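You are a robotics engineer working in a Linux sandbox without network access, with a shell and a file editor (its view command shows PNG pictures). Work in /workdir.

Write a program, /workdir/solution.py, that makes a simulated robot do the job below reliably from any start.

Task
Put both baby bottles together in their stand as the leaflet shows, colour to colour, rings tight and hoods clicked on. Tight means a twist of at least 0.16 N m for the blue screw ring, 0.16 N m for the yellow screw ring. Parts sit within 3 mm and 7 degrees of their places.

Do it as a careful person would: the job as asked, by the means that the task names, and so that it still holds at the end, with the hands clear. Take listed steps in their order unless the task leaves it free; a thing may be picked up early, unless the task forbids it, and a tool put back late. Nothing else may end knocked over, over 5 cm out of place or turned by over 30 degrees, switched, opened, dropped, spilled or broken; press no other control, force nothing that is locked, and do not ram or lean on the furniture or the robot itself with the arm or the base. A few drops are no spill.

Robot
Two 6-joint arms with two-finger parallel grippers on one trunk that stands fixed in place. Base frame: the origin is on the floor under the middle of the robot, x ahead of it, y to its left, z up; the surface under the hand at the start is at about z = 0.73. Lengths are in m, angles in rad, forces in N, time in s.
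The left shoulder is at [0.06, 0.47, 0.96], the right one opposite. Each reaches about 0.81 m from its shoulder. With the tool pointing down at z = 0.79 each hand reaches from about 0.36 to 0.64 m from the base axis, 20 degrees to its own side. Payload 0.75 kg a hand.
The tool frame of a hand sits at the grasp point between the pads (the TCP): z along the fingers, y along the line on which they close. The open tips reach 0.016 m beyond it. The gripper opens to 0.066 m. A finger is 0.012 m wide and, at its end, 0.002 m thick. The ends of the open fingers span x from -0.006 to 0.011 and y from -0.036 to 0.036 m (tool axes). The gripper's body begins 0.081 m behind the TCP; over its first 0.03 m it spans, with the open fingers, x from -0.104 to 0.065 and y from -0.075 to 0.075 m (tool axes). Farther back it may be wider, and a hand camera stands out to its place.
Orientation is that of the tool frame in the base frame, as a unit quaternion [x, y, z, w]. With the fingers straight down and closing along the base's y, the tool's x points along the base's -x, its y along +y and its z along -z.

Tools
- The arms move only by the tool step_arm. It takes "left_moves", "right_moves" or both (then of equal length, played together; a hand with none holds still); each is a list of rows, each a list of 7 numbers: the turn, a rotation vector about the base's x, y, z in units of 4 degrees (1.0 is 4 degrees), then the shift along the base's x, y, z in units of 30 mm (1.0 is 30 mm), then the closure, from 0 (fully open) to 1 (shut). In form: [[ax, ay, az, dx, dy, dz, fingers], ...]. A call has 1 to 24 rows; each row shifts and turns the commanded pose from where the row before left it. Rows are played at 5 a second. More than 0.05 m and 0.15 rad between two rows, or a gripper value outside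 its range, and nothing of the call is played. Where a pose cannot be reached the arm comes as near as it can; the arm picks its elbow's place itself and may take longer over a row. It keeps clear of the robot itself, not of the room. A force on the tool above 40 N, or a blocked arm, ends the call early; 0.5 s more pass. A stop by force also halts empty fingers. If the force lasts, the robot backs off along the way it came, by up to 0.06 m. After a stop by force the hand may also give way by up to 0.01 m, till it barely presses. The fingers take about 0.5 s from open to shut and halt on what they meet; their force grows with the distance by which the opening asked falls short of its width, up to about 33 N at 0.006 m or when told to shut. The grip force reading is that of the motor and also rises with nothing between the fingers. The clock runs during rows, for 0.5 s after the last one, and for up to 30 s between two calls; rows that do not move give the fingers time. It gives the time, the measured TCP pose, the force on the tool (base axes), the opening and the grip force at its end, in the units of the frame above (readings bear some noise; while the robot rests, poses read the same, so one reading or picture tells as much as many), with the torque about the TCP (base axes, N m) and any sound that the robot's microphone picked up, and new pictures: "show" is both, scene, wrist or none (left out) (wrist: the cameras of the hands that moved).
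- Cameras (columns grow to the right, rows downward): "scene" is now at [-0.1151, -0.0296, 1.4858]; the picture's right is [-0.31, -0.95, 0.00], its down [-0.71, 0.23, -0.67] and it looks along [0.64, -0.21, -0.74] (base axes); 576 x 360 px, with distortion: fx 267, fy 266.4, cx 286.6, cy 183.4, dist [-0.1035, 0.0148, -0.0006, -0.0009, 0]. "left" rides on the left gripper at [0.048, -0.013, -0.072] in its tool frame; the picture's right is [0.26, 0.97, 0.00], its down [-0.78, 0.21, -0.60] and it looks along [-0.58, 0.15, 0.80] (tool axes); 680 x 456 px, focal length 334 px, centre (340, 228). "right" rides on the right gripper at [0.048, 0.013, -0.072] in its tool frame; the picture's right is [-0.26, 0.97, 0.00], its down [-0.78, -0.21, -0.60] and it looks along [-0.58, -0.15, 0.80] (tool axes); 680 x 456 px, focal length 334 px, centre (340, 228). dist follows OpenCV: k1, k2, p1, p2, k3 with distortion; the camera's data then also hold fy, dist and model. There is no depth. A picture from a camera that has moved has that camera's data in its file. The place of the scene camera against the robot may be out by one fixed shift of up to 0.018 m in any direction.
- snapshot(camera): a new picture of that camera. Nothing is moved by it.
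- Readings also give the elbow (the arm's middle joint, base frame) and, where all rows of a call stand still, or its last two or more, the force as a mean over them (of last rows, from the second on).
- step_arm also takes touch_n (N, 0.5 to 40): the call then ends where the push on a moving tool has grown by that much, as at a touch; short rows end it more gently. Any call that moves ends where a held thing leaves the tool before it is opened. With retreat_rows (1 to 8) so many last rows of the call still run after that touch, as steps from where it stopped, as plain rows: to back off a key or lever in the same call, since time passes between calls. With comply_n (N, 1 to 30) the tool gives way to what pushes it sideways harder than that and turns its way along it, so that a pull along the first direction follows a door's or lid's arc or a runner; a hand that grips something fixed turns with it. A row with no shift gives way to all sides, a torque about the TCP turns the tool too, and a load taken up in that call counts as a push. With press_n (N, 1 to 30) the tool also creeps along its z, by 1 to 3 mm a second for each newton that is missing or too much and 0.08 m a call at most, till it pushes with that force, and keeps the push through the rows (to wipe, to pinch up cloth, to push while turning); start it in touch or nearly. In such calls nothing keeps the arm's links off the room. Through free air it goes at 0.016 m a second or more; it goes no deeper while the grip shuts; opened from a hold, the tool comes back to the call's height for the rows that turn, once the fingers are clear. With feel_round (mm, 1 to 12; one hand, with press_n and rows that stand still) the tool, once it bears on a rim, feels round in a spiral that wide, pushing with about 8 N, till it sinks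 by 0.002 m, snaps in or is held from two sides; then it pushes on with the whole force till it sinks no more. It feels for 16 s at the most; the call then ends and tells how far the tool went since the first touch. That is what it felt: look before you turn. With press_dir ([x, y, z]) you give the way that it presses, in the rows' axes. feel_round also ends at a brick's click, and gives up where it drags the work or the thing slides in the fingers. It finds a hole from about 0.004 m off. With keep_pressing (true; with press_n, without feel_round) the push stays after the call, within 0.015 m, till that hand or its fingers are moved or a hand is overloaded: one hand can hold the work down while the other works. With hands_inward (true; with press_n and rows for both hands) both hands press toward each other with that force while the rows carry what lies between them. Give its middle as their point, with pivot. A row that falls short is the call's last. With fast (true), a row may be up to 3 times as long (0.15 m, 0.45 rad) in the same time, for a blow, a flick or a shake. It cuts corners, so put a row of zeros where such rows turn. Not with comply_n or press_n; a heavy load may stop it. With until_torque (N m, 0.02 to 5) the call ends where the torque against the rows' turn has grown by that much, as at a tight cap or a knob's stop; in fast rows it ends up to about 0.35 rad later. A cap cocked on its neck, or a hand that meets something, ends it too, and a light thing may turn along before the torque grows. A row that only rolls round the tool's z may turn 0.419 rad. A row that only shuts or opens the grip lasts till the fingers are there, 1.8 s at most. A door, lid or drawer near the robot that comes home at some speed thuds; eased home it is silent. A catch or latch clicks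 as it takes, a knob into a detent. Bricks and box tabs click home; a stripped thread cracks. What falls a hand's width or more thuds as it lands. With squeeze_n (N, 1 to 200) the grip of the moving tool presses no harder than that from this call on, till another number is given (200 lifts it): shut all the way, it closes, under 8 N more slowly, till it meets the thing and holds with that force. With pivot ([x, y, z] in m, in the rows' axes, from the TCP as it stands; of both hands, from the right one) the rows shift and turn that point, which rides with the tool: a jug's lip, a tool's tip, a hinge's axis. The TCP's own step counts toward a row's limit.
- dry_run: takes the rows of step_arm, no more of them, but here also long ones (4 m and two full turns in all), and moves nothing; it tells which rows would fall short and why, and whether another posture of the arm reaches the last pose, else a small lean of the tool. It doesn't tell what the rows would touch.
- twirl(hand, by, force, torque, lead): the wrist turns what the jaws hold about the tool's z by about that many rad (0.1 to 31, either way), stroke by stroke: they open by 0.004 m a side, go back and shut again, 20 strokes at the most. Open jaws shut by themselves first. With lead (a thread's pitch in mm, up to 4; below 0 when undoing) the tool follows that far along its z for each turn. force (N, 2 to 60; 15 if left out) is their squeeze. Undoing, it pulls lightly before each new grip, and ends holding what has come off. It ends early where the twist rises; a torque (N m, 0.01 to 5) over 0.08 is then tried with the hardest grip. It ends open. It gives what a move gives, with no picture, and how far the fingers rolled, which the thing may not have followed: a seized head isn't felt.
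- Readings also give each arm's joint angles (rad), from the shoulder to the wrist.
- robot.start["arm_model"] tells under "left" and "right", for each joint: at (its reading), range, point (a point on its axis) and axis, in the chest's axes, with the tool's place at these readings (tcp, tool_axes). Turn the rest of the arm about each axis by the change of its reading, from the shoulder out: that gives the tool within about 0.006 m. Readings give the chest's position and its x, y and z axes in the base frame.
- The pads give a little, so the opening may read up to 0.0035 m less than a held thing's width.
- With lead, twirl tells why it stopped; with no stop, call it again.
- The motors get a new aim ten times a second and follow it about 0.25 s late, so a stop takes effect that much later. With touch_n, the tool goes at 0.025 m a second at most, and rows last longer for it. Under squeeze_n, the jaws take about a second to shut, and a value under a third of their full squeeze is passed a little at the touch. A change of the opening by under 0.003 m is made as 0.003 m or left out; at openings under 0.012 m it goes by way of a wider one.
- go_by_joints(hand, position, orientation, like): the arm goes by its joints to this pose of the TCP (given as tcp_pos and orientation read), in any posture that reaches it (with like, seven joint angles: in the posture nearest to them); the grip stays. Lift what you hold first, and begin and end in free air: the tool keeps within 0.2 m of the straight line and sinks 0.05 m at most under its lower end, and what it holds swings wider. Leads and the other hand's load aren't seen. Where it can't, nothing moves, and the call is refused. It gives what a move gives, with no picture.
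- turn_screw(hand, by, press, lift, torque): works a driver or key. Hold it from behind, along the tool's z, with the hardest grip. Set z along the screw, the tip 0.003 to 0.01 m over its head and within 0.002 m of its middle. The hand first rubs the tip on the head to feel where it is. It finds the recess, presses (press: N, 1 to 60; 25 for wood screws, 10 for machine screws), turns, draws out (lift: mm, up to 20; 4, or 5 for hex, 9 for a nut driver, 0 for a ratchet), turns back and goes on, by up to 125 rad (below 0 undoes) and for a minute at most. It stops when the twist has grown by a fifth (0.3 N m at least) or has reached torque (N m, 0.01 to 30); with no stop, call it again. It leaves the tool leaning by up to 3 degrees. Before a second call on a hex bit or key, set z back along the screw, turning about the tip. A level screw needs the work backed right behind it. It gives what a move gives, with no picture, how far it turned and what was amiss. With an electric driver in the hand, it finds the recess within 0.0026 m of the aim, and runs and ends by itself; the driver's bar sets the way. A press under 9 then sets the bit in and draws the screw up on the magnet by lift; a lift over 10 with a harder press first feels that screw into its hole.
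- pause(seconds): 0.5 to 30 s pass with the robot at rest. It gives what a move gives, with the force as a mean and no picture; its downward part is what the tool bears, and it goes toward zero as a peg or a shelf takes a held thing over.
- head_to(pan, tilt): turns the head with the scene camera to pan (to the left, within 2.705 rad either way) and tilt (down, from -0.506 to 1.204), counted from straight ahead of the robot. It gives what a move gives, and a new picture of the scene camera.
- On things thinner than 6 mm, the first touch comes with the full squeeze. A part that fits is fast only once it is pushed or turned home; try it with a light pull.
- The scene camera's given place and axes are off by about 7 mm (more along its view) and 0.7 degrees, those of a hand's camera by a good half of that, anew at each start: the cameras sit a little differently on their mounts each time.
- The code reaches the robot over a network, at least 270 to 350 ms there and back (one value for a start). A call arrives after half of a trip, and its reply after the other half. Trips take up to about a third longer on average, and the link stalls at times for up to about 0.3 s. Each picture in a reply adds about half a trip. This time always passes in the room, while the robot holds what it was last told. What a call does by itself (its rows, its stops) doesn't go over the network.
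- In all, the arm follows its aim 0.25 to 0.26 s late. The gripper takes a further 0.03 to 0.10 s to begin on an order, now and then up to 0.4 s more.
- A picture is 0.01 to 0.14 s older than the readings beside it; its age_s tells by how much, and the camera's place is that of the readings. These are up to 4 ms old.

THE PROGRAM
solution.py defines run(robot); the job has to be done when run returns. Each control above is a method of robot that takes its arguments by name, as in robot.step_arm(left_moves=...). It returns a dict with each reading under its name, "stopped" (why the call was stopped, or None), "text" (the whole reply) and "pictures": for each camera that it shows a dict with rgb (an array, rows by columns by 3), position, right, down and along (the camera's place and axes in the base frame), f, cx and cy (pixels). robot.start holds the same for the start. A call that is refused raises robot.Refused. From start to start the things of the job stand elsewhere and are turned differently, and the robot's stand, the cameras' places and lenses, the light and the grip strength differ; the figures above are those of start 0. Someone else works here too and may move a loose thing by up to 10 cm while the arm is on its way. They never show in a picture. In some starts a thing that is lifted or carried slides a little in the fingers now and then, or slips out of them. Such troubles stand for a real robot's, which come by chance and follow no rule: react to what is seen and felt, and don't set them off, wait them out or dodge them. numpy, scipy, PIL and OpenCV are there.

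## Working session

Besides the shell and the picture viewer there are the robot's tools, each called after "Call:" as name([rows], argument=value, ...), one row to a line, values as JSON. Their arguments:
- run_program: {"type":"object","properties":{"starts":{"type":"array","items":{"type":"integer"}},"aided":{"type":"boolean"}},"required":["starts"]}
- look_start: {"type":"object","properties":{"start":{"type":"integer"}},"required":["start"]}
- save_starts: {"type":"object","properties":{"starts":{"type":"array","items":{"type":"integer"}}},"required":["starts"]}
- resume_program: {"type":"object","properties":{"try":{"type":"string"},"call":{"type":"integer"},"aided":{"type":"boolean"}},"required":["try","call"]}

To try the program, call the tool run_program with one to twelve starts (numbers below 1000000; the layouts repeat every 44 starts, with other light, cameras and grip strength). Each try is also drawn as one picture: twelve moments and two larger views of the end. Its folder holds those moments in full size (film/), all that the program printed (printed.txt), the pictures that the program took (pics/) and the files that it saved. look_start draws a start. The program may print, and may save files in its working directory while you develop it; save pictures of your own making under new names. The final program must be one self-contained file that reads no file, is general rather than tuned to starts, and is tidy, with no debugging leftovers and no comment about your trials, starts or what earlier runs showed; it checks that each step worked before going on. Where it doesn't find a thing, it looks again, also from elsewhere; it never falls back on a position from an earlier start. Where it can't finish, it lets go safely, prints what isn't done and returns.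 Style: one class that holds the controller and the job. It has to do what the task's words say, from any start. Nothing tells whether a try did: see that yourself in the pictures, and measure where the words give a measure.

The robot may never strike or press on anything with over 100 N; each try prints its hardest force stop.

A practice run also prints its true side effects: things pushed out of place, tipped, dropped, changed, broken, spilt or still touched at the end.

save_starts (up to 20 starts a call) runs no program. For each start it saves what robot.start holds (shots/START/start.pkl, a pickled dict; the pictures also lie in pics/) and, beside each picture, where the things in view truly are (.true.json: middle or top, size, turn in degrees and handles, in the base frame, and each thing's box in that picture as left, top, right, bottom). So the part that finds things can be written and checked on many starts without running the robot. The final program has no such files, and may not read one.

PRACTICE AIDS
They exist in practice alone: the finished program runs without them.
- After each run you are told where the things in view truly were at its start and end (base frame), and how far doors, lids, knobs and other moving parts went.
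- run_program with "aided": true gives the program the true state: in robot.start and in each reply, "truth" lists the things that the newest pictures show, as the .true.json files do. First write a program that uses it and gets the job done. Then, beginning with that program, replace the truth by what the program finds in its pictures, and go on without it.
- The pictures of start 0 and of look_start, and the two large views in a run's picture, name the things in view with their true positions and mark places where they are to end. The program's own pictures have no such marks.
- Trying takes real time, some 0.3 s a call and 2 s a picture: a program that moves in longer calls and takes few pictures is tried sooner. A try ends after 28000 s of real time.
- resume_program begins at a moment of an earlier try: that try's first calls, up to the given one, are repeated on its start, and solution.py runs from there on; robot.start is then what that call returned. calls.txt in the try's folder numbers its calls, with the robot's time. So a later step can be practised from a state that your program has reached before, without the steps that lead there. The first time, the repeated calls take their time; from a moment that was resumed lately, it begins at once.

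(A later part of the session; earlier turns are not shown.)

Call:
run_program(starts=[0,41,7,20], aided=true)

```text
start 0: the program ran to its end; ended at 1607 s after 633 calls; force stops 0; side effects: none; picture: runs/037_start0/film.png
truly, at the start (base frame, m): blue baby bottle middle [0.466, -0.013, 0.796], turned -61.0 degrees; bottle teat middle [0.339, -0.103, 0.764], turned 94.0 degrees; yellow baby bottle middle [0.465, -0.388, 0.796], turned 48.0 degrees; bottle teat middle [0.551, -0.147, 0.764], turned -139.0 degrees; blue screw ring middle [0.313, -0.388, 0.75], turned 42.0 degrees; blue bottle hood middle [0.43, 0.067, 0.764], turned 90.0 degrees; yellow screw ring middle [0.333, -0.008, 0.75], turned 71.0 degrees; yellow bottle hood middle [0.431, -0.49, 0.754], turned 66.0 degrees; green draining board middle [0.42, -0.165, 0.735], turned -90.0 degrees; bottle stand middle [0.45, -0.165, 0.759], turned -90.0 degrees
truly, at the end (base frame, m): blue baby bottle middle [0.451, -0.111, 0.804], turned -119.0 degrees; yellow baby bottle middle [0.45, -0.221, 0.804], turned 32.0 degrees; bottle teat middle [0.451, -0.221, 0.878], turned -75.0 degrees; blue screw ring middle [0.451, -0.111, 0.859], turned -127.0 degrees; blue bottle hood middle [0.451, -0.111, 0.887], turned 75.0 degrees; yellow screw ring middle [0.45, -0.221, 0.859], turned -139.0 degrees; yellow bottle hood middle [0.45, -0.221, 0.887], turned 96.0 degrees
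Trouble: the tan teat isn't where it was
Trouble: the stand isn't where it was
Trouble: the right hand met something over the blue hood
Both bottles are together in the stand.

start 41: the program ran to its end; ended at 1553 s after 603 calls; force stops 0; side effects: none; picture: runs/037_start41/film.png
truly, at the start (base frame, m): blue baby bottle middle [0.551, -0.068, 0.796], turned 11.0 degrees; bottle teat middle [0.356, -0.201, 0.764], turned -15.0 degrees; yellow baby bottle middle [0.531, -0.294, 0.796], turned -128.0 degrees; bottle teat middle [0.615, -0.151, 0.744], turned 32.0 degrees; blue screw ring middle [0.316, -0.303, 0.75], turned -131.0 degrees; blue bottle hood middle [0.381, 0.106, 0.764], turned -134.0 degrees; yellow screw ring middle [0.325, 0.01, 0.75], turned 40.0 degrees; yellow bottle hood middle [0.423, -0.303, 0.764], turned 39.0 degrees; green draining board middle [0.42, -0.115, 0.735], turned -90.0 degrees; bottle stand middle [0.45, -0.115, 0.759], turned -90.0 degrees; bottle leaflet middle [0.74, -0.187, 0.863], turned -83.0 degrees
truly, at the end (base frame, m): blue baby bottle middle [0.452, -0.06, 0.804], turned -20.0 degrees; bottle teat middle [0.45, -0.17, 0.878], turned -51.0 degrees; yellow baby bottle middle [0.451, -0.169, 0.804], turned -155.0 degrees; bottle teat middle [0.451, -0.06, 0.878], turned 174.0 degrees; blue screw ring middle [0.452, -0.06, 0.859], turned 32.0 degrees; blue bottle hood middle [0.452, -0.06, 0.887], turned -149.0 degrees; yellow screw ring middle [0.451, -0.169, 0.859], turned -178.0 degrees; yellow bottle hood middle [0.451, -0.169, 0.887], turned 54.0 degrees
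Both bottles are together in the stand.

start 7: the program ran to its end; ended at 1665 s after 685 calls; force stops 0; side effects: none; picture: runs/037_start7/film.png
truly, at the start (base frame, m): blue baby bottle middle [0.507, 0.204, 0.796], turned 132.0 degrees; bottle teat middle [0.545, 0.024, 0.764], turned -111.0 degrees; yellow baby bottle middle [0.534, -0.233, 0.796], turned -113.0 degrees; bottle teat middle [0.324, 0.069, 0.764], turned 12.0 degrees; blue screw ring middle [0.346, -0.305, 0.748], turned -66.0 degrees; blue bottle hood middle [0.416, 0.169, 0.764], turned 95.0 degrees; yellow screw ring middle [0.33, -0.001, 0.75], turned 174.0 degrees; yellow bottle hood middle [0.428, -0.328, 0.754], turned -1.0 degrees; green draining board middle [0.42, -0.015, 0.735], turned -90.0 degrees; bottle stand middle [0.45, -0.015, 0.759], turned -90.0 degrees
truly, at the end (base frame, m): blue baby bottle middle [0.452, 0.039, 0.804], turned 85.0 degrees; yellow baby bottle middle [0.452, -0.069, 0.804], turned -180.0 degrees; blue screw ring middle [0.452, 0.039, 0.859], turned 128.0 degrees; blue bottle hood middle [0.452, 0.039, 0.887], turned 81.0 degrees; yellow screw ring middle [0.452, -0.069, 0.859], turned -87.0 degrees; yellow bottle hood middle [0.452, -0.069, 0.887], turned 0.0 degrees
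Trouble: the stand isn't where it was
Trouble: the stand isn't where it was
Trouble: the stand isn't where it was
Trouble: the yellow ring isn't tight
Both bottles are together in the stand.

start 20: the program ran to its end; ended at 1382 s after 575 calls; force stops 0; side effects: none; picture: runs/037_start20/film.png
truly, at the start (base frame, m): blue baby bottle middle [0.506, 0.027, 0.796], turned 12.0 degrees; bottle teat middle [0.294, -0.075, 0.764], turned 157.0 degrees; yellow baby bottle middle [0.497, -0.205, 0.796], turned -161.0 degrees; bottle teat middle [0.296, 0.119, 0.764], turned -164.0 degrees; blue screw ring middle [0.443, -0.321, 0.75], turned -24.0 degrees; blue bottle hood middle [0.473, 0.173, 0.764], turned -94.0 degrees; yellow screw ring middle [0.504, -0.064, 0.75], turned 137.0 degrees; yellow bottle hood middle [0.344, -0.37, 0.759], turned -142.0 degrees; green draining board middle [0.37, -0.065, 0.735], turned -90.0 degrees; bottle stand middle [0.4, -0.065, 0.759], turned -90.0 degrees; bottle leaflet middle [0.702, -0.048, 0.863], turned -91.0 degrees
truly, at the end (base frame, m): blue baby bottle middle [0.4, -0.011, 0.804], turned -44.0 degrees; yellow baby bottle middle [0.398, -0.12, 0.804], turned 159.0 degrees; blue screw ring middle [0.4, -0.011, 0.859], turned -163.0 degrees; blue bottle hood middle [0.4, -0.011, 0.887], turned -113.0 degrees; yellow screw ring middle [0.398, -0.12, 0.859], turned -126.0 degrees; yellow bottle hood middle [0.398, -0.12, 0.887], turned -85.0 degrees
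Trouble: the tan teat isn't where it was
Both bottles are together in the stand.
```

```bash
cd /workdir; ls; ls runs | tail -12; wc -l dev/p1.py dev/p2.py dev/p3.py solution.py
```

```text
dev
dev_bak_1
dev_bak_2
pics
runs
shots
solution.py
start0
tmp
034_start41
034_start5
034_start7
035_start0
035_start13
035_start41
035_start5
036_start13
037_start0
037_start20
037_start41
037_start7
   488 dev/p1.py
   460 dev/p2.py
   550 dev/p3.py
  1557 solution.py
  3055 total
```

```bash
cd /workdir; cat dev/p1.py
```

```text
"""Puts two baby bottles together in their stand: bottles, teats, screw rings, hoods.

The hand cameras calibrate the arms against the parts. Every part is then fitted to the pictures
as a solid of revolution: before it is gripped, while it is held, and after it is let go.
"""
from types import SimpleNamespace

import cv2
import numpy as np
from scipy.spatial.transform import Rotation

UP = np.array([0.0, 0.0, 1.0])
TABLE_Z, BOARD_Z = 0.73, 0.74
LEAFLET = 0.23  # How far behind the board's middle the leaflet may stand.
WORK_AREA = np.array([[0.16, -0.66], [0.70, 0.45]])

SHOULDER = {"left": np.array([0.06, 0.47, 0.96]), "right": np.array([0.06, -0.47, 0.96])}
PARK = {"left": np.array([0.30, 0.44, 1.05]), "right": np.array([0.30, -0.47, 1.05])}
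HEAD_POSES = ((-0.1, 0.85), (0.1, 0.95), (-0.3, 0.95))
UPPER_ARM, FOREARM, HAND, UPPER_ARM_BEND = 0.30594, 0.30, 0.1997, 0.1974
REACH, FINGERTIP, OPENING = 0.593, 0.016, 0.066
CHEST_X, CHEST_Z = 0.252, 1.02
JOINT_RANGE = np.array([[-2.2, -0.3, 0.1, -1.9, 0.3, -2.85], [2.2, 1.2, 2.6, 1.9, 2.1, 2.85]])
SAG, RUN_UP = np.array([0, 0.013, 0.004, 0, 0, 0]), np.array([0, 0.04, 0.02, 0, 0, 0])
STIFFNESS = np.array([120.0, 230.0, 200.0, 25.0, 40.0, 15.0])
# Joint offsets, the camera's shift and turn on its mount, the shift of the arm's base.
CALIBRATION_SPREAD = np.array([.012, .008, .008, .04, .04, .05] + [.004] * 3 + [.007] * 3 + [.007, .004, .002])

COLOURS = ("blue", "yellow", "tan", "green", "white", "dark")
DARK = COLOURS.index("dark")
SILHOUETTE, HOLE, CREASE = range(3)
SOCKET_AT = {"blue": np.array([0, 0.055, 0.008]), "yellow": np.array([0, -0.055, 0.008])}

# Where the fingers take a part. Heights count from its foot: low is where the fingertips end, and the fingers cross
# the axis a depth behind their tips. A hold with bother serves only to get a part out of an awkward place.
HOLDS = {name: SimpleNamespace(low=low, depth=depth, width=width, squeeze=squeeze, bother=bother)
         for name, low, depth, width, squeeze, bother in (
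             ("body", 0.058, 0.012, 0.054, 20, 0), ("dome", 0.0135, 0.006, 0.0316, 6, 0), ("nipple", 0.036, 0.006, 0.0128, 6, 0.5),
             ("flange", 0.004, 0.006, 0.0428, 6, 0.5), ("rim", 0.003, 0.006, 0.054, 30, 0), ("collar", 0.0152, 0.006, 0.0472, 200, 0.5),
             ("skirt", 0.008, 0.010, 0.0531, 10, 0), ("crown", 0.02, 0.006, 0.0525, 10, 0.5), ("top", 0.048, 0.0, 0.0, 200, 0))}

# In the leaflet's order. Seat is the height over the bottle's foot at which the part is let go; it is lined up for the
# last time at gap over that, and is clear of everything under it at clear. Sway is how far a picture may turn it in
# the fingers, slack how far it may slide in them, and rests are the tilts at which it can lie.
PARTS = {
    "bottle": SimpleNamespace(holds=["body"], seat=0.0, gap=0.036, clear=0.045, within=0.0012, tries=2,
                              sway=0.08, slack=0.018, rests=(1.57, np.pi)),
    "teat": SimpleNamespace(holds=["dome", "nipple", "flange"], seat=0.1058, gap=0.011, clear=0.035, within=0.0007, tries=2,
                            sway=0.08, slack=0.006, rests=(0.96, 1.97)),
    "ring": SimpleNamespace(holds=["rim", "collar"], seat=0.107, gap=0.013, clear=0.056, within=0.0006, tries=4,
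                            sway=0.08, slack=0.004, rests=(1.57, np.pi)),
    "hood": SimpleNamespace(holds=["skirt", "crown"], seat=0.1148, gap=0.012, clear=0.050, within=0.0007, tries=1,
                            sway=0.004, slack=0.012, rests=(1.57, np.pi)),
}
ORDER = [(kind, colour) for kind in PARTS for colour in SOCKET_AT]
SOFT = ("teat", "hood")
RING_HOME, PITCH, SCREW_PRESS, TWIST = 0.1005, 0.003, 26.0, 0.16
LEANS, SPINS, RELAY_EFFORT = np.arange(-13, 14) * 0.2, np.arange(24) * np.pi / 12, 0.5


# Geometry

def unit(v):
    return v / np.maximum(np.linalg.norm(v, axis=-1, keepdims=True), 1e-12)


def sigmoid(x):
    return 1 / (1 + np.exp(-np.clip(x, -30, 30)))


def turn(vector):
    return cv2.Rodrigues(np.asarray(vector, float))[0]


def turn_of(matrix):
    return Rotation.from_matrix(matrix).as_rotvec()


def about_y(a):
    c, s = np.cos(a), np.sin(a)
    return np.array([[c, 0, s], [0, 1, 0], [-s, 0, c]])


def about_z(a):
    c, s = np.cos(a), np.sin(a)
    return np.array([[c, -s, 0], [s, c, 0], [0, 0, 1]])


def turn_between(a, b):
    axis = np.cross(a, b)
    if np.linalg.norm(axis) < 1e-9:
        return np.eye(3) if a @ b > 0 else about_y(np.pi)
    return turn(unit(axis) * np.arctan2(np.linalg.norm(axis), a @ b))


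def tilt_of(axes):
    return np.arccos(np.clip(axes[2, 2], -1, 1))


def compose(a, b):
    """The pose b, given in the frame a, in the frame that a is given in. A pose is a point and axes."""
    return a[0] + a[1] @ b[0], a[1] @ b[1]


def invert(pose):
    return -pose[0] @ pose[1], pose[1].T


def raised(pose, height):
    return pose[0] + height * UP, pose[1]


def spun(pose, angle):
    return pose[0], pose[1] @ about_z(angle)


def bearing(hand, p):
    return np.arctan2(p[1] - SHOULDER[hand][1], p[0] - SHOULDER[hand][0])


# The arm

def tool_axes(heading, lean):
    """Fingers down, closing across the heading, their tips leaning along it."""
    return about_z(heading) @ about_y(np.pi - lean)


def grasp_of(hold, lean):
    """The tool's pose in the frame of a part that it grips."""
    depth = max(hold.depth, 0.009 * np.sin(lean) ** 4)
    crossing = hold.low + 0.006 * abs(np.sin(lean)) + depth * max(np.cos(lean), 0)
    axes = tool_axes(0, lean)
    return crossing * UP - (FINGERTIP - depth) * axes[:, 2], axes


def forward(hand, q):
    waist = about_z(q[0])
    forearm = waist @ about_y(q[1] + q[2])
    axes = forearm @ about_z(q[3]) @ about_y(q[4]) @ about_z(q[5])
    elbow = SHOULDER[hand] + UPPER_ARM * waist @ about_y(q[1] + UPPER_ARM_BEND)[:, 2]
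    return elbow + FOREARM * forearm[:, 2] + HAND * axes[:, 2], axes


def inverse(hand, p, axes):
    wrist = p - HAND * axes[:, 2] - SHOULDER[hand]
    d = np.clip(np.linalg.norm(wrist), 0.05, UPPER_ARM + FOREARM - 0.003)
    waist = np.arctan2(wrist[1], wrist[0])
    slope = np.arctan2(np.hypot(wrist[0], wrist[1]), wrist[2])
    upper = slope - np.arccos((UPPER_ARM ** 2 + d * d - FOREARM ** 2) / (2 * UPPER_ARM * d))
    fore = slope + np.arccos((FOREARM ** 2 + d * d - UPPER_ARM ** 2) / (2 * FOREARM * d))
    rest = (about_z(waist) @ about_y(fore)).T @ axes
    roll, pitch = np.arctan2(rest[1, 2], rest[0, 2]), np.arccos(np.clip(rest[2, 2], -1, 1))
    rest = (about_z(roll) @ about_y(pitch)).T @ rest
    shoulder = upper - UPPER_ARM_BEND
    return np.array([waist, shoulder, fore - shoulder, roll, pitch, np.arctan2(rest[1, 0], rest[0, 0])])


def jacobian(hand, q):
    p, axes = forward(hand, q)
    moved = [forward(hand, q + d) for d in np.eye(6) * 1e-5]
    return np.column_stack([np.r_[a - p, turn_of(b @ axes.T)] for a, b in moved]) / 1e-5


def camera_mount(hand):
    side = 1 if hand == "right" else -1
    right, along = unit(np.array([-0.256 * side, 0.9666, 0])), unit(np.array([-0.5767, -0.153 * side, 0.8027]))
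    down = unit(np.cross(along, right))
    return np.array([0.0485, 0.013 * side, -0.0724]), np.column_stack([np.cross(down, along), down, along])


def gripper_points():
    """Points that span the open gripper, in its tool frame."""
    fingers = [(x, side * (OPENING / 2 + thick), FINGERTIP - s) for s in np.arange(0, 0.09, 0.011) for side in (-1, 1)
               for x in (-0.006 - 0.15 * s, 0.006 + 0.25 * s) for thick in (0, 0.003 + 0.38 * s)]
    boxes = [((-0.035, -0.075, -0.12), (0.035, 0.075, -0.081)), ((-0.104, -0.045, -0.13), (0.04, 0.045, -0.081)),
             ((0.035, -0.035, -0.12), (0.07, 0.035, -0.068)), ((-0.05, -0.04, -0.22), (0.04, 0.04, -0.13))]
    grids = [np.meshgrid(*(np.linspace(a, b, 2 + int((b - a) / 0.03)) for a, b in zip(*box))) for box in boxes]
    return np.vstack([fingers] + [np.reshape(grid, (3, -1)).T for grid in grids])


GRIPPER = gripper_points()


# The things

def lathe(points, creases=()):
    """A solid of revolution from its section in mm, listed outward along the foot and then upward."""
    rz = np.array(points, float) / 1000
    sides = np.diff(rz, axis=0)
    normal = np.unwrap(np.arctan2(-sides[:, 0], sides[:, 1]))
    samples = [[*(rz[i] + t * side), normal[i]] for i, side in enumerate(sides)
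               for t in np.linspace(0, 1, int(np.ceil(np.linalg.norm(side) / 0.003)) + 1)]
    radius, height = rz.max(0)
    section = np.zeros((int(height * 4000) + 4, int(radius * 4000) + 4), np.uint8)
    cv2.fillPoly(section, [np.round(rz * 64000).astype(np.int32)], 1, shift=4)
    section = cv2.erode(section, np.ones((3, 3), np.uint8), borderType=cv2.BORDER_REPLICATE) > 0
    hull = [(r * np.cos(a), r * np.sin(a), z) for r, z in rz if r > 0 for a in np.arange(12) * np.pi / 6]
    return SimpleNamespace(round=True, radius=radius, height=height, samples=np.array(samples), section=section,
                           hull=np.array(hull), creases=[(*rz[i], normal[i - 1], normal[i]) for i in creases])


def slab(length, width, height):
    return SimpleNamespace(round=False, half=np.array([length, width]) / 2000, height=height / 1000)


SHAPES = {
    "bottle": lathe([(0, 0), (24, 0), (27, 3), (27, 89.5), (21.2, 101), (21.2, 112), (18.8, 112), (18.8, 4), (0, 4)], (5, 6)),
    "teat": lathe([(0, 0), (17, 0), (17, 6.4), (21.4, 6.4), (21.4, 9.5), (15.8, 9.5), (15.8, 20), (14.1, 26.2), (10.4, 31),
                   (5.5, 33.5), (6.4, 43.5), (5.4, 47.1), (2.9, 49.1), (0, 49.5)], (4,)),
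    "ring": lathe([(22.5, 15.3), (22.5, 0), (27.1, 0), (27.1, 14), (23.6, 14), (23.6, 21), (16.5, 21), (16.5, 15.3),
                   (22.5, 15.3)], (3, 5, 6)),
    "hood": lathe([(0, 0), (26.8, 0), (26, 30.2), (21.2, 42), (13.6, 47.5), (0, 48)]),
    "socket": lathe([(28, 0), (31.5, 0), (31.5, 30), (28, 30), (28, 0)], (2, 3)),
    "stand": slab(90, 200, 8),
    "board": slab(300, 560, 10),
}


def make_thing(kind, colour, p=(0, 0, 0), axes=np.eye(3)):
    pieces = [(SHAPES[kind], colour, np.zeros(3))]
    if kind == "stand":
        pieces += [(SHAPES["socket"], shade, at) for shade, at in SOCKET_AT.items()]
    return SimpleNamespace(kind=kind, colour=colour, name=f"{colour} {kind}", p=np.array(p, float), R=np.array(axes),
                           shape=SHAPES[kind], pieces=pieces, squash=np.ones(3), prior=None, shifted=False)


def middle_of(thing):
    return thing.p + thing.R[:, 2] * thing.shape.height / 2


def lowest(thing):
    return thing.p[2] + (thing.shape.hull @ thing.R[2]).min()


def highest(thing):
    return max(thing.p[2] + ((shape.hull + offset) @ thing.R[2]).max() for shape, _, offset in thing.pieces if shape.round)


def set_prior(thing, shift, tilt):
    """How far a thing may be from its present pose, along and about its own axes, in m and rad."""
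    spread = np.r_[np.broadcast_to(shift, 3), np.broadcast_to(tilt, 2), 1e-3 if thing.shape.round else 0.1]
    thing.prior = thing.p.copy(), thing.R.copy(), spread


def distance_to(thing, points):
    """The least distance of the points from the boxes and cylinders that enclose a thing."""
    least = np.inf
    for shape, _, offset in thing.pieces:
        local = (points - thing.p) @ thing.R - offset
        aside = np.hypot(local[:, 0], local[:, 1]) - shape.radius if shape.round else (abs(local[:, :2]) - shape.half).max(1)
        beyond = abs(local[:, 2] - shape.height / 2) - shape.height / 2
        least = min(least, np.where((aside > 0) & (beyond > 0), np.hypot(aside, beyond), np.maximum(aside, beyond)).min())
    return least


def hidden_by(shape, points, eye):
    """Which points the solid hides from the eye, both in the solid's frame."""
    hidden = np.zeros(len(points), bool)
    length = np.linalg.norm(eye - points, axis=1)
    d = (eye - points) / length[:, None]
    a = (d[:, :2] ** 2).sum(1) + 1e-12
    b = (points[:, :2] * d[:, :2]).sum(1)
    root = b * b - a * ((points[:, :2] ** 2).sum(1) - shape.radius ** 2)
    half = np.sqrt(np.maximum(root, 0))
    rise = np.where(abs(d[:, 2]) < 1e-9, 1e-9, d[:, 2])
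    low, high = np.sort([-points[:, 2] / rise, (shape.height - points[:, 2]) / rise], axis=0)
    enter = np.maximum(np.maximum((-b - half) / a, low), 0.0008)
    leave = np.minimum(np.minimum((half - b) / a, high), length)
    k = np.flatnonzero((root > 0) & (leave > enter))
    if len(k):
        steps = enter[k, None] + (leave - enter)[k, None] * np.linspace(0, 1, 40)
        at = points[k, None] + steps[..., None] * d[k, None]
        r = np.minimum((np.hypot(at[..., 0], at[..., 1]) * 4000 + 0.5).astype(int), shape.section.shape[1] - 1)
        z = (at[..., 2] * 4000 + 0.5).astype(int)
        hidden[k] = (shape.section[np.clip(z, 0, shape.section.shape[0] - 1), r] & (z > 0)).any(1)
    return hidden


def slab_contour(shape, eye):
    points, normals = [], []
    for axis in (0, 1):
        for side in (-1, 1):
            if side * eye[axis] < shape.half[axis]:
                along = np.arange(0.008 - shape.half[1 - axis], shape.half[1 - axis] - 0.007, 0.006)
                edge = np.full((len(along), 3), shape.height)
                edge[:, axis], edge[:, 1 - axis] = side * shape.half[axis], along
                normal = unit(np.cross(np.eye(3)[1 - axis], edge - eye))
                points.append(edge)
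                normals.append(normal * np.sign(normal[:, axis] * side)[:, None])
    points = np.vstack(points)
    return points, np.vstack(normals), np.full(len(points), SILHOUETTE)


def contour(shape, eye, count):
    """Edge points as the eye sees them, the normals of their planes of sight, and the kind of each edge."""
    if not shape.round:
        return slab_contour(shape, eye)
    distance, facing_eye = max(np.hypot(eye[0], eye[1]), 1e-6), np.arctan2(eye[1], eye[0])
    r, z, angle = shape.samples.T
    nr, nz = np.cos(angle), np.sin(angle)
    phi = (np.arange(count) + 0.5) * 2 * np.pi / count - np.pi
    facing = nr[:, None] * (distance * np.cos(phi) - r[:, None]) + (nz * (eye[2] - z))[:, None]
    step = np.hypot(np.diff(r), np.diff(z))
    i, j = np.nonzero((facing[:-1] * facing[1:] < 0) & ((step < 1e-9) & (np.diff(angle) > 0))[:, None])
    t = facing[i, j] / (facing[i, j] - facing[i + 1, j])
    cosine = (nr * r - nz * (eye[2] - z)) / np.maximum(nr * distance, 1e-9)
    k = np.flatnonzero((abs(cosine) < 1) & (np.r_[0, step] > 1e-9))
    at = np.r_[i, k, k]
    around = np.r_[phi[j], np.arccos(cosine[k]), -np.arccos(cosine[k])] + facing_eye
    outward = np.r_[nr[i] * (1 - t) + nr[i + 1] * t, nr[k], nr[k]]
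    upward = np.r_[nz[i] * (1 - t) + nz[i + 1] * t, nz[k], nz[k]]
    points = [np.column_stack([r[at] * np.cos(around), r[at] * np.sin(around), z[at]])]
    normals = [unit(np.column_stack([outward * np.cos(around), outward * np.sin(around), upward]))]
    for radius, height, *faces in shape.creases:
        seen = [np.cos(a) * (distance * np.cos(phi) - radius) + np.sin(a) * (eye[2] - height) > 0 for a in faces]
        around = phi[seen[0] & seen[1]] + facing_eye
        circle = np.column_stack([radius * np.cos(around), radius * np.sin(around), np.full(len(around), height)])
        points.append(circle)
        normal = unit(np.cross(np.cross(UP, circle), circle - eye))
        normals.append(np.where(normal[:, 2:] < 0, normal, -normal))
    points, normals = np.vstack(points), np.vstack(normals)
    edge = np.r_[np.where(outward < -0.01, HOLE, SILHOUETTE), np.full(len(points) - len(at), CREASE)]
    k = ~hidden_by(shape, points + normals * (edge != CREASE)[:, None] * 0.0002, eye)
    return points[k], normals[k], edge[k]


# Pictures

def colour_maps(rgb):
    """How much each pixel looks like each of COLOURS, from 0 to 255, once the light's cast is taken out."""
    smooth = cv2.GaussianBlur(rgb.astype(np.float32), (0, 0), 1.0)
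    logs, light = np.log(smooth + 5), smooth.mean(2)
    red, blue = logs[..., 0] - logs[..., 1], logs[..., 2] - logs[..., 1]
    grey = (abs(red - 0.03) < 0.13) & (abs(blue + 0.1) < 0.14)
    grey &= light > 0.6 * np.percentile(light[::4, ::4], 97)
    cast = (np.median(red[grey]), np.median(blue[grey])) if grey.sum() > 2000 else (0.03, -0.1)
    red, blue = red - np.float32(cast[0]), blue - np.float32(cast[1])
    light = light / np.float32(np.percentile(light[grey], 70) if grey.sum() > 2000 else 125)
    vivid = sigmoid((np.hypot(red, blue) - 0.2) / 0.03) * sigmoid((light - 0.13) / 0.015)
    maps = [sigmoid((blue - red - 0.3) / 0.04) * sigmoid((blue - 0.04) / 0.03),
            sigmoid((-blue - 0.44) / 0.04) * sigmoid((red + 0.06) / 0.03),
            sigmoid((red - 0.11) / 0.015) * sigmoid((blue + 0.48) / 0.03) * sigmoid((-blue - 0.17) / 0.03),
            sigmoid((-red - 0.17) / 0.03) * sigmoid((-0.03 - blue) / 0.03),
            sigmoid((light - 0.5) / 0.05) * (1 - vivid),
            sigmoid((0.32 - light) / 0.025) * (1 - vivid)]
    return (np.array(maps) * 255).astype(np.uint8)


def project(view, points):
    local = (points - view.p) @ view.R
    return local[..., :2] / np.maximum(local[..., 2:], 1e-3) * view.f + view.centre


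def on_level(view, pixels, z):
    """Where the rays through these pixels reach the height z."""
    rays = np.column_stack([(pixels - view.centre) / view.f, np.ones(len(pixels))]) @ view.R.T
    return view.p + rays * (z - view.p[2]) / np.minimum(rays[:, 2:], -1e-3)


def pixels_per_metre(view, p):
    return view.f / max((p - view.p) @ view.R[:, 2], 0.06)


def likeness(view, colour, pixels):
    """The colour maps at these pixels, from 0 to 1; outside the picture all counts as hidden."""
    x, y = np.rint(pixels[..., 0]).astype(int), np.rint(pixels[..., 1]).astype(int)
    height, width = view.maps.shape[1:]
    inside = (x >= 0) & (y >= 0) & (x < width) & (y < height)
    value = view.maps[colour, np.clip(y, 0, height - 1), np.clip(x, 0, width - 1)] / np.float32(255)
    return np.where(inside, value, np.equal(colour, DARK))


def covered(view, things, margin=5):
    """The pixels that the round pieces of these things take up."""
    mask = np.zeros(view.maps.shape[1:], np.uint8)
    for thing in things:
        for shape, _, offset in thing.pieces:
            if shape.round and (thing.p + thing.R @ offset - view.p) @ view.R[:, 2] > 0.02:
                pixels = project(view, (shape.hull + offset) @ thing.R.T + thing.p)
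                cv2.fillConvexPoly(mask, cv2.convexHull(np.clip(pixels, -5000, 5000).astype(np.int32)), 1)
    return cv2.dilate(mask, np.ones((2 * margin + 1,) * 2, np.uint8)) > 0


def outline(view, thing, others=(), count=60):
    """The edges of a thing that the view should show, less what the others hide."""
    eye = (view.p - thing.p) @ thing.R / thing.squash
    parts = []
    for shape, colour, offset in thing.pieces:
        points, normals, edge = contour(shape, eye - offset, count)
        parts.append((points + offset, normals, edge, np.full(len(points), COLOURS.index(colour)), np.full(len(points), len(parts))))
    points, normals, edge, colour, piece = (np.concatenate(x) for x in zip(*parts))
    points, normals = points * thing.squash, normals / thing.squash
    world = points @ thing.R.T + thing.p
    pixels = project(view, world)
    size = np.array(view.maps.shape[:0:-1])
    depth = (world - view.p) @ view.R[:, 2]
    k = (pixels > 3).all(1) & (pixels < size - 4).all(1) & (depth > 0.02)
    sight = unit(thing.p - view.p)
    for other in [thing] + view.held + [other for other in others if other is not thing]:
        if thing.shape.round and np.linalg.norm(np.cross(other.p - view.p, sight)) > 0.2:
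            continue
        for index, (shape, _, offset) in enumerate(other.pieces):
            free = k & (piece != index) if other is thing else k
            if shape.round and free.any():
                k[free] = ~hidden_by(shape, (world[free] - other.p) @ other.R - offset, (view.p - other.p) @ other.R - offset)
    return SimpleNamespace(points=points[k], pixels=pixels[k], depth=depth[k], edge=edge[k], colour=colour[k],
                           normals=unit((normals[k] @ thing.R.T @ view.R)[:, :2]))


def match_edges(view, thing, others, span):
    """Looks across each expected edge, span pixels either way, for the edge in the picture."""
    line = outline(view, thing, others)
    if not len(line.points):
        return None
    step = 0.5 if span <= 4 else 1.0
    offsets = np.arange(-span - step, span + step + 0.01, step)
    across, along = line.normals[:, None], line.normals[:, None, ::-1] * [-1, 1]
    at = line.pixels[:, None] + offsets[:, None] * across
    inner, outer = (sum(cv2.remap(view.image, (at + d * across + k * along).astype(np.float32), None, cv2.INTER_LINEAR,
                                  borderMode=cv2.BORDER_REPLICATE) / np.float32(300) for k in (-1.5, 0, 1.5)) for d in (-0.8, 0.8))
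    slope = np.linalg.norm(inner - outer, axis=2)
    contrast = slope / (np.linalg.norm(inner + outer, axis=2) / 2 + 30)
    under_gloss = np.maximum(2.5, 0.0015 * view.f / line.depth)[:, None, None]
    own_inside, own_deeper, own_outside = (likeness(view, line.colour[:, None], at + d * across) for d in (-2.5, -under_gloss, 2.5))
    clear = 1 - likeness(view, DARK, at + 3 * across)
    darker_outside = (inner - outer).sum(2) > 0
    plausible = np.maximum(own_inside, 0.8 * own_deeper) * np.choose(line.edge[:, None], [
        (1 - 0.6 * own_outside) * clear, np.maximum(darker_outside, 1 - own_outside), darker_outside * own_outside])
    peak = np.zeros(slope.shape, bool)
    peak[:, 1:-1] = (slope[:, 1:-1] >= slope[:, :-2]) & (slope[:, 1:-1] > slope[:, 2:])
    score = peak * plausible * np.minimum(contrast / 0.12, 1 + contrast) * np.exp(-0.5 * (offsets / span) ** 2)
    i, j = np.arange(len(at)), np.clip(score.argmax(1), 1, len(offsets) - 2)
    before, top, after = slope[i, j - 1], slope[i, j], slope[i, j + 1]
    shift = offsets[j] + step * np.clip(0.5 * (before - after) / np.minimum(before - 2 * top + after, -1e-6), -0.5, 0.5)
    k = score[i, j] > 0.12
    inward = np.where(line.edge == HOLE, -1, 1)[:, None]
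    visible = (line.edge != CREASE) & (likeness(view, DARK, line.pixels + 3 * inward * line.normals) < 0.5)
    near = abs(shift) < np.maximum(1.8, 0.00045 * view.f / line.depth)
    weights = np.minimum(score[i, j], 1)[k]
    return SimpleNamespace(view=view, thing=thing, points=line.points[k], normals=line.normals[k], scale=span / 4,
                           pixels=(line.pixels + shift[:, None] * line.normals)[k],
                           weights=weights * 4 / max(1, np.sqrt(weights.sum() / 12)) / max(1, span / 2) ** 2,
                           expected=visible.sum(), confirmed=(visible & k & near).sum())


def match_blob(view, thing, others, distance):
    """The shift in the picture, by up to that distance, at which the thing's silhouette best encloses its colour."""
    line = outline(view, thing, others, 32)
    k = np.flatnonzero((line.edge != CREASE) & (line.colour < 3))
    if len(k) < 12:
        return None
    k = k[::1 + len(k) // 70]
    span = min(distance * pixels_per_metre(view, thing.p), 80)
    step = max(2, span / 12)
    steps = np.arange(-(span // step), span // step + 1) * step
    shifts = np.stack(np.meshgrid(steps, steps), -1).reshape(-1, 1, 2)
    inner, outer = (line.pixels[k] + d * max(3, step) * line.normals[k] + shifts for d in (-1, 1))
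    score = ((likeness(view, line.colour[k], inner) - likeness(view, line.colour[k], outer))
             * (1 - likeness(view, DARK, outer))).mean(1)
    best = np.argmax(score - 0.05 * (shifts[:, 0] ** 2).sum(1) / span ** 2)
    if score[best] < 0.25:
        return None
    middle = line.points[k].mean(0)
    pixel = project(view, middle @ thing.R.T + thing.p) + shifts[best, 0]
    return SimpleNamespace(view=view, thing=thing, points=np.array([middle] * 2), normals=np.eye(2), scale=2 * step,
                           pixels=np.array([pixel] * 2), weights=np.full(2, score[best] / 4), score=score[best],
                           shift=shifts[best, 0], count=(line.edge != CREASE).sum())


def twist_equations(match):
    """Normal equations of a match for a shift and a turn of its thing about the base's origin."""
    view, thing = match.view, match.thing
    world = match.points @ thing.R.T + thing.p
    local = (world - view.p) @ view.R
    miss = ((project(view, world) - match.pixels) * match.normals).sum(1)
    depth = np.maximum(local[:, 2:], 0.01)
    slant = -(match.normals * local[:, :2] / depth).sum(1)
    gradient = np.column_stack([match.normals, slant]) * view.f / depth @ view.R.T
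    rows = np.column_stack([gradient, np.cross(world, gradient)])
    weights = match.weights / (1 + (miss / match.scale) ** 2)
    return (rows.T * weights) @ rows, rows.T @ (weights * miss)


def twist_about(p, axes):
    """Maps a shift of p along the given axes and a turn about them to a twist about the origin."""
    return np.block([[axes, np.cross(p, axes.T).T], [np.zeros((3, 3)), axes]])
```

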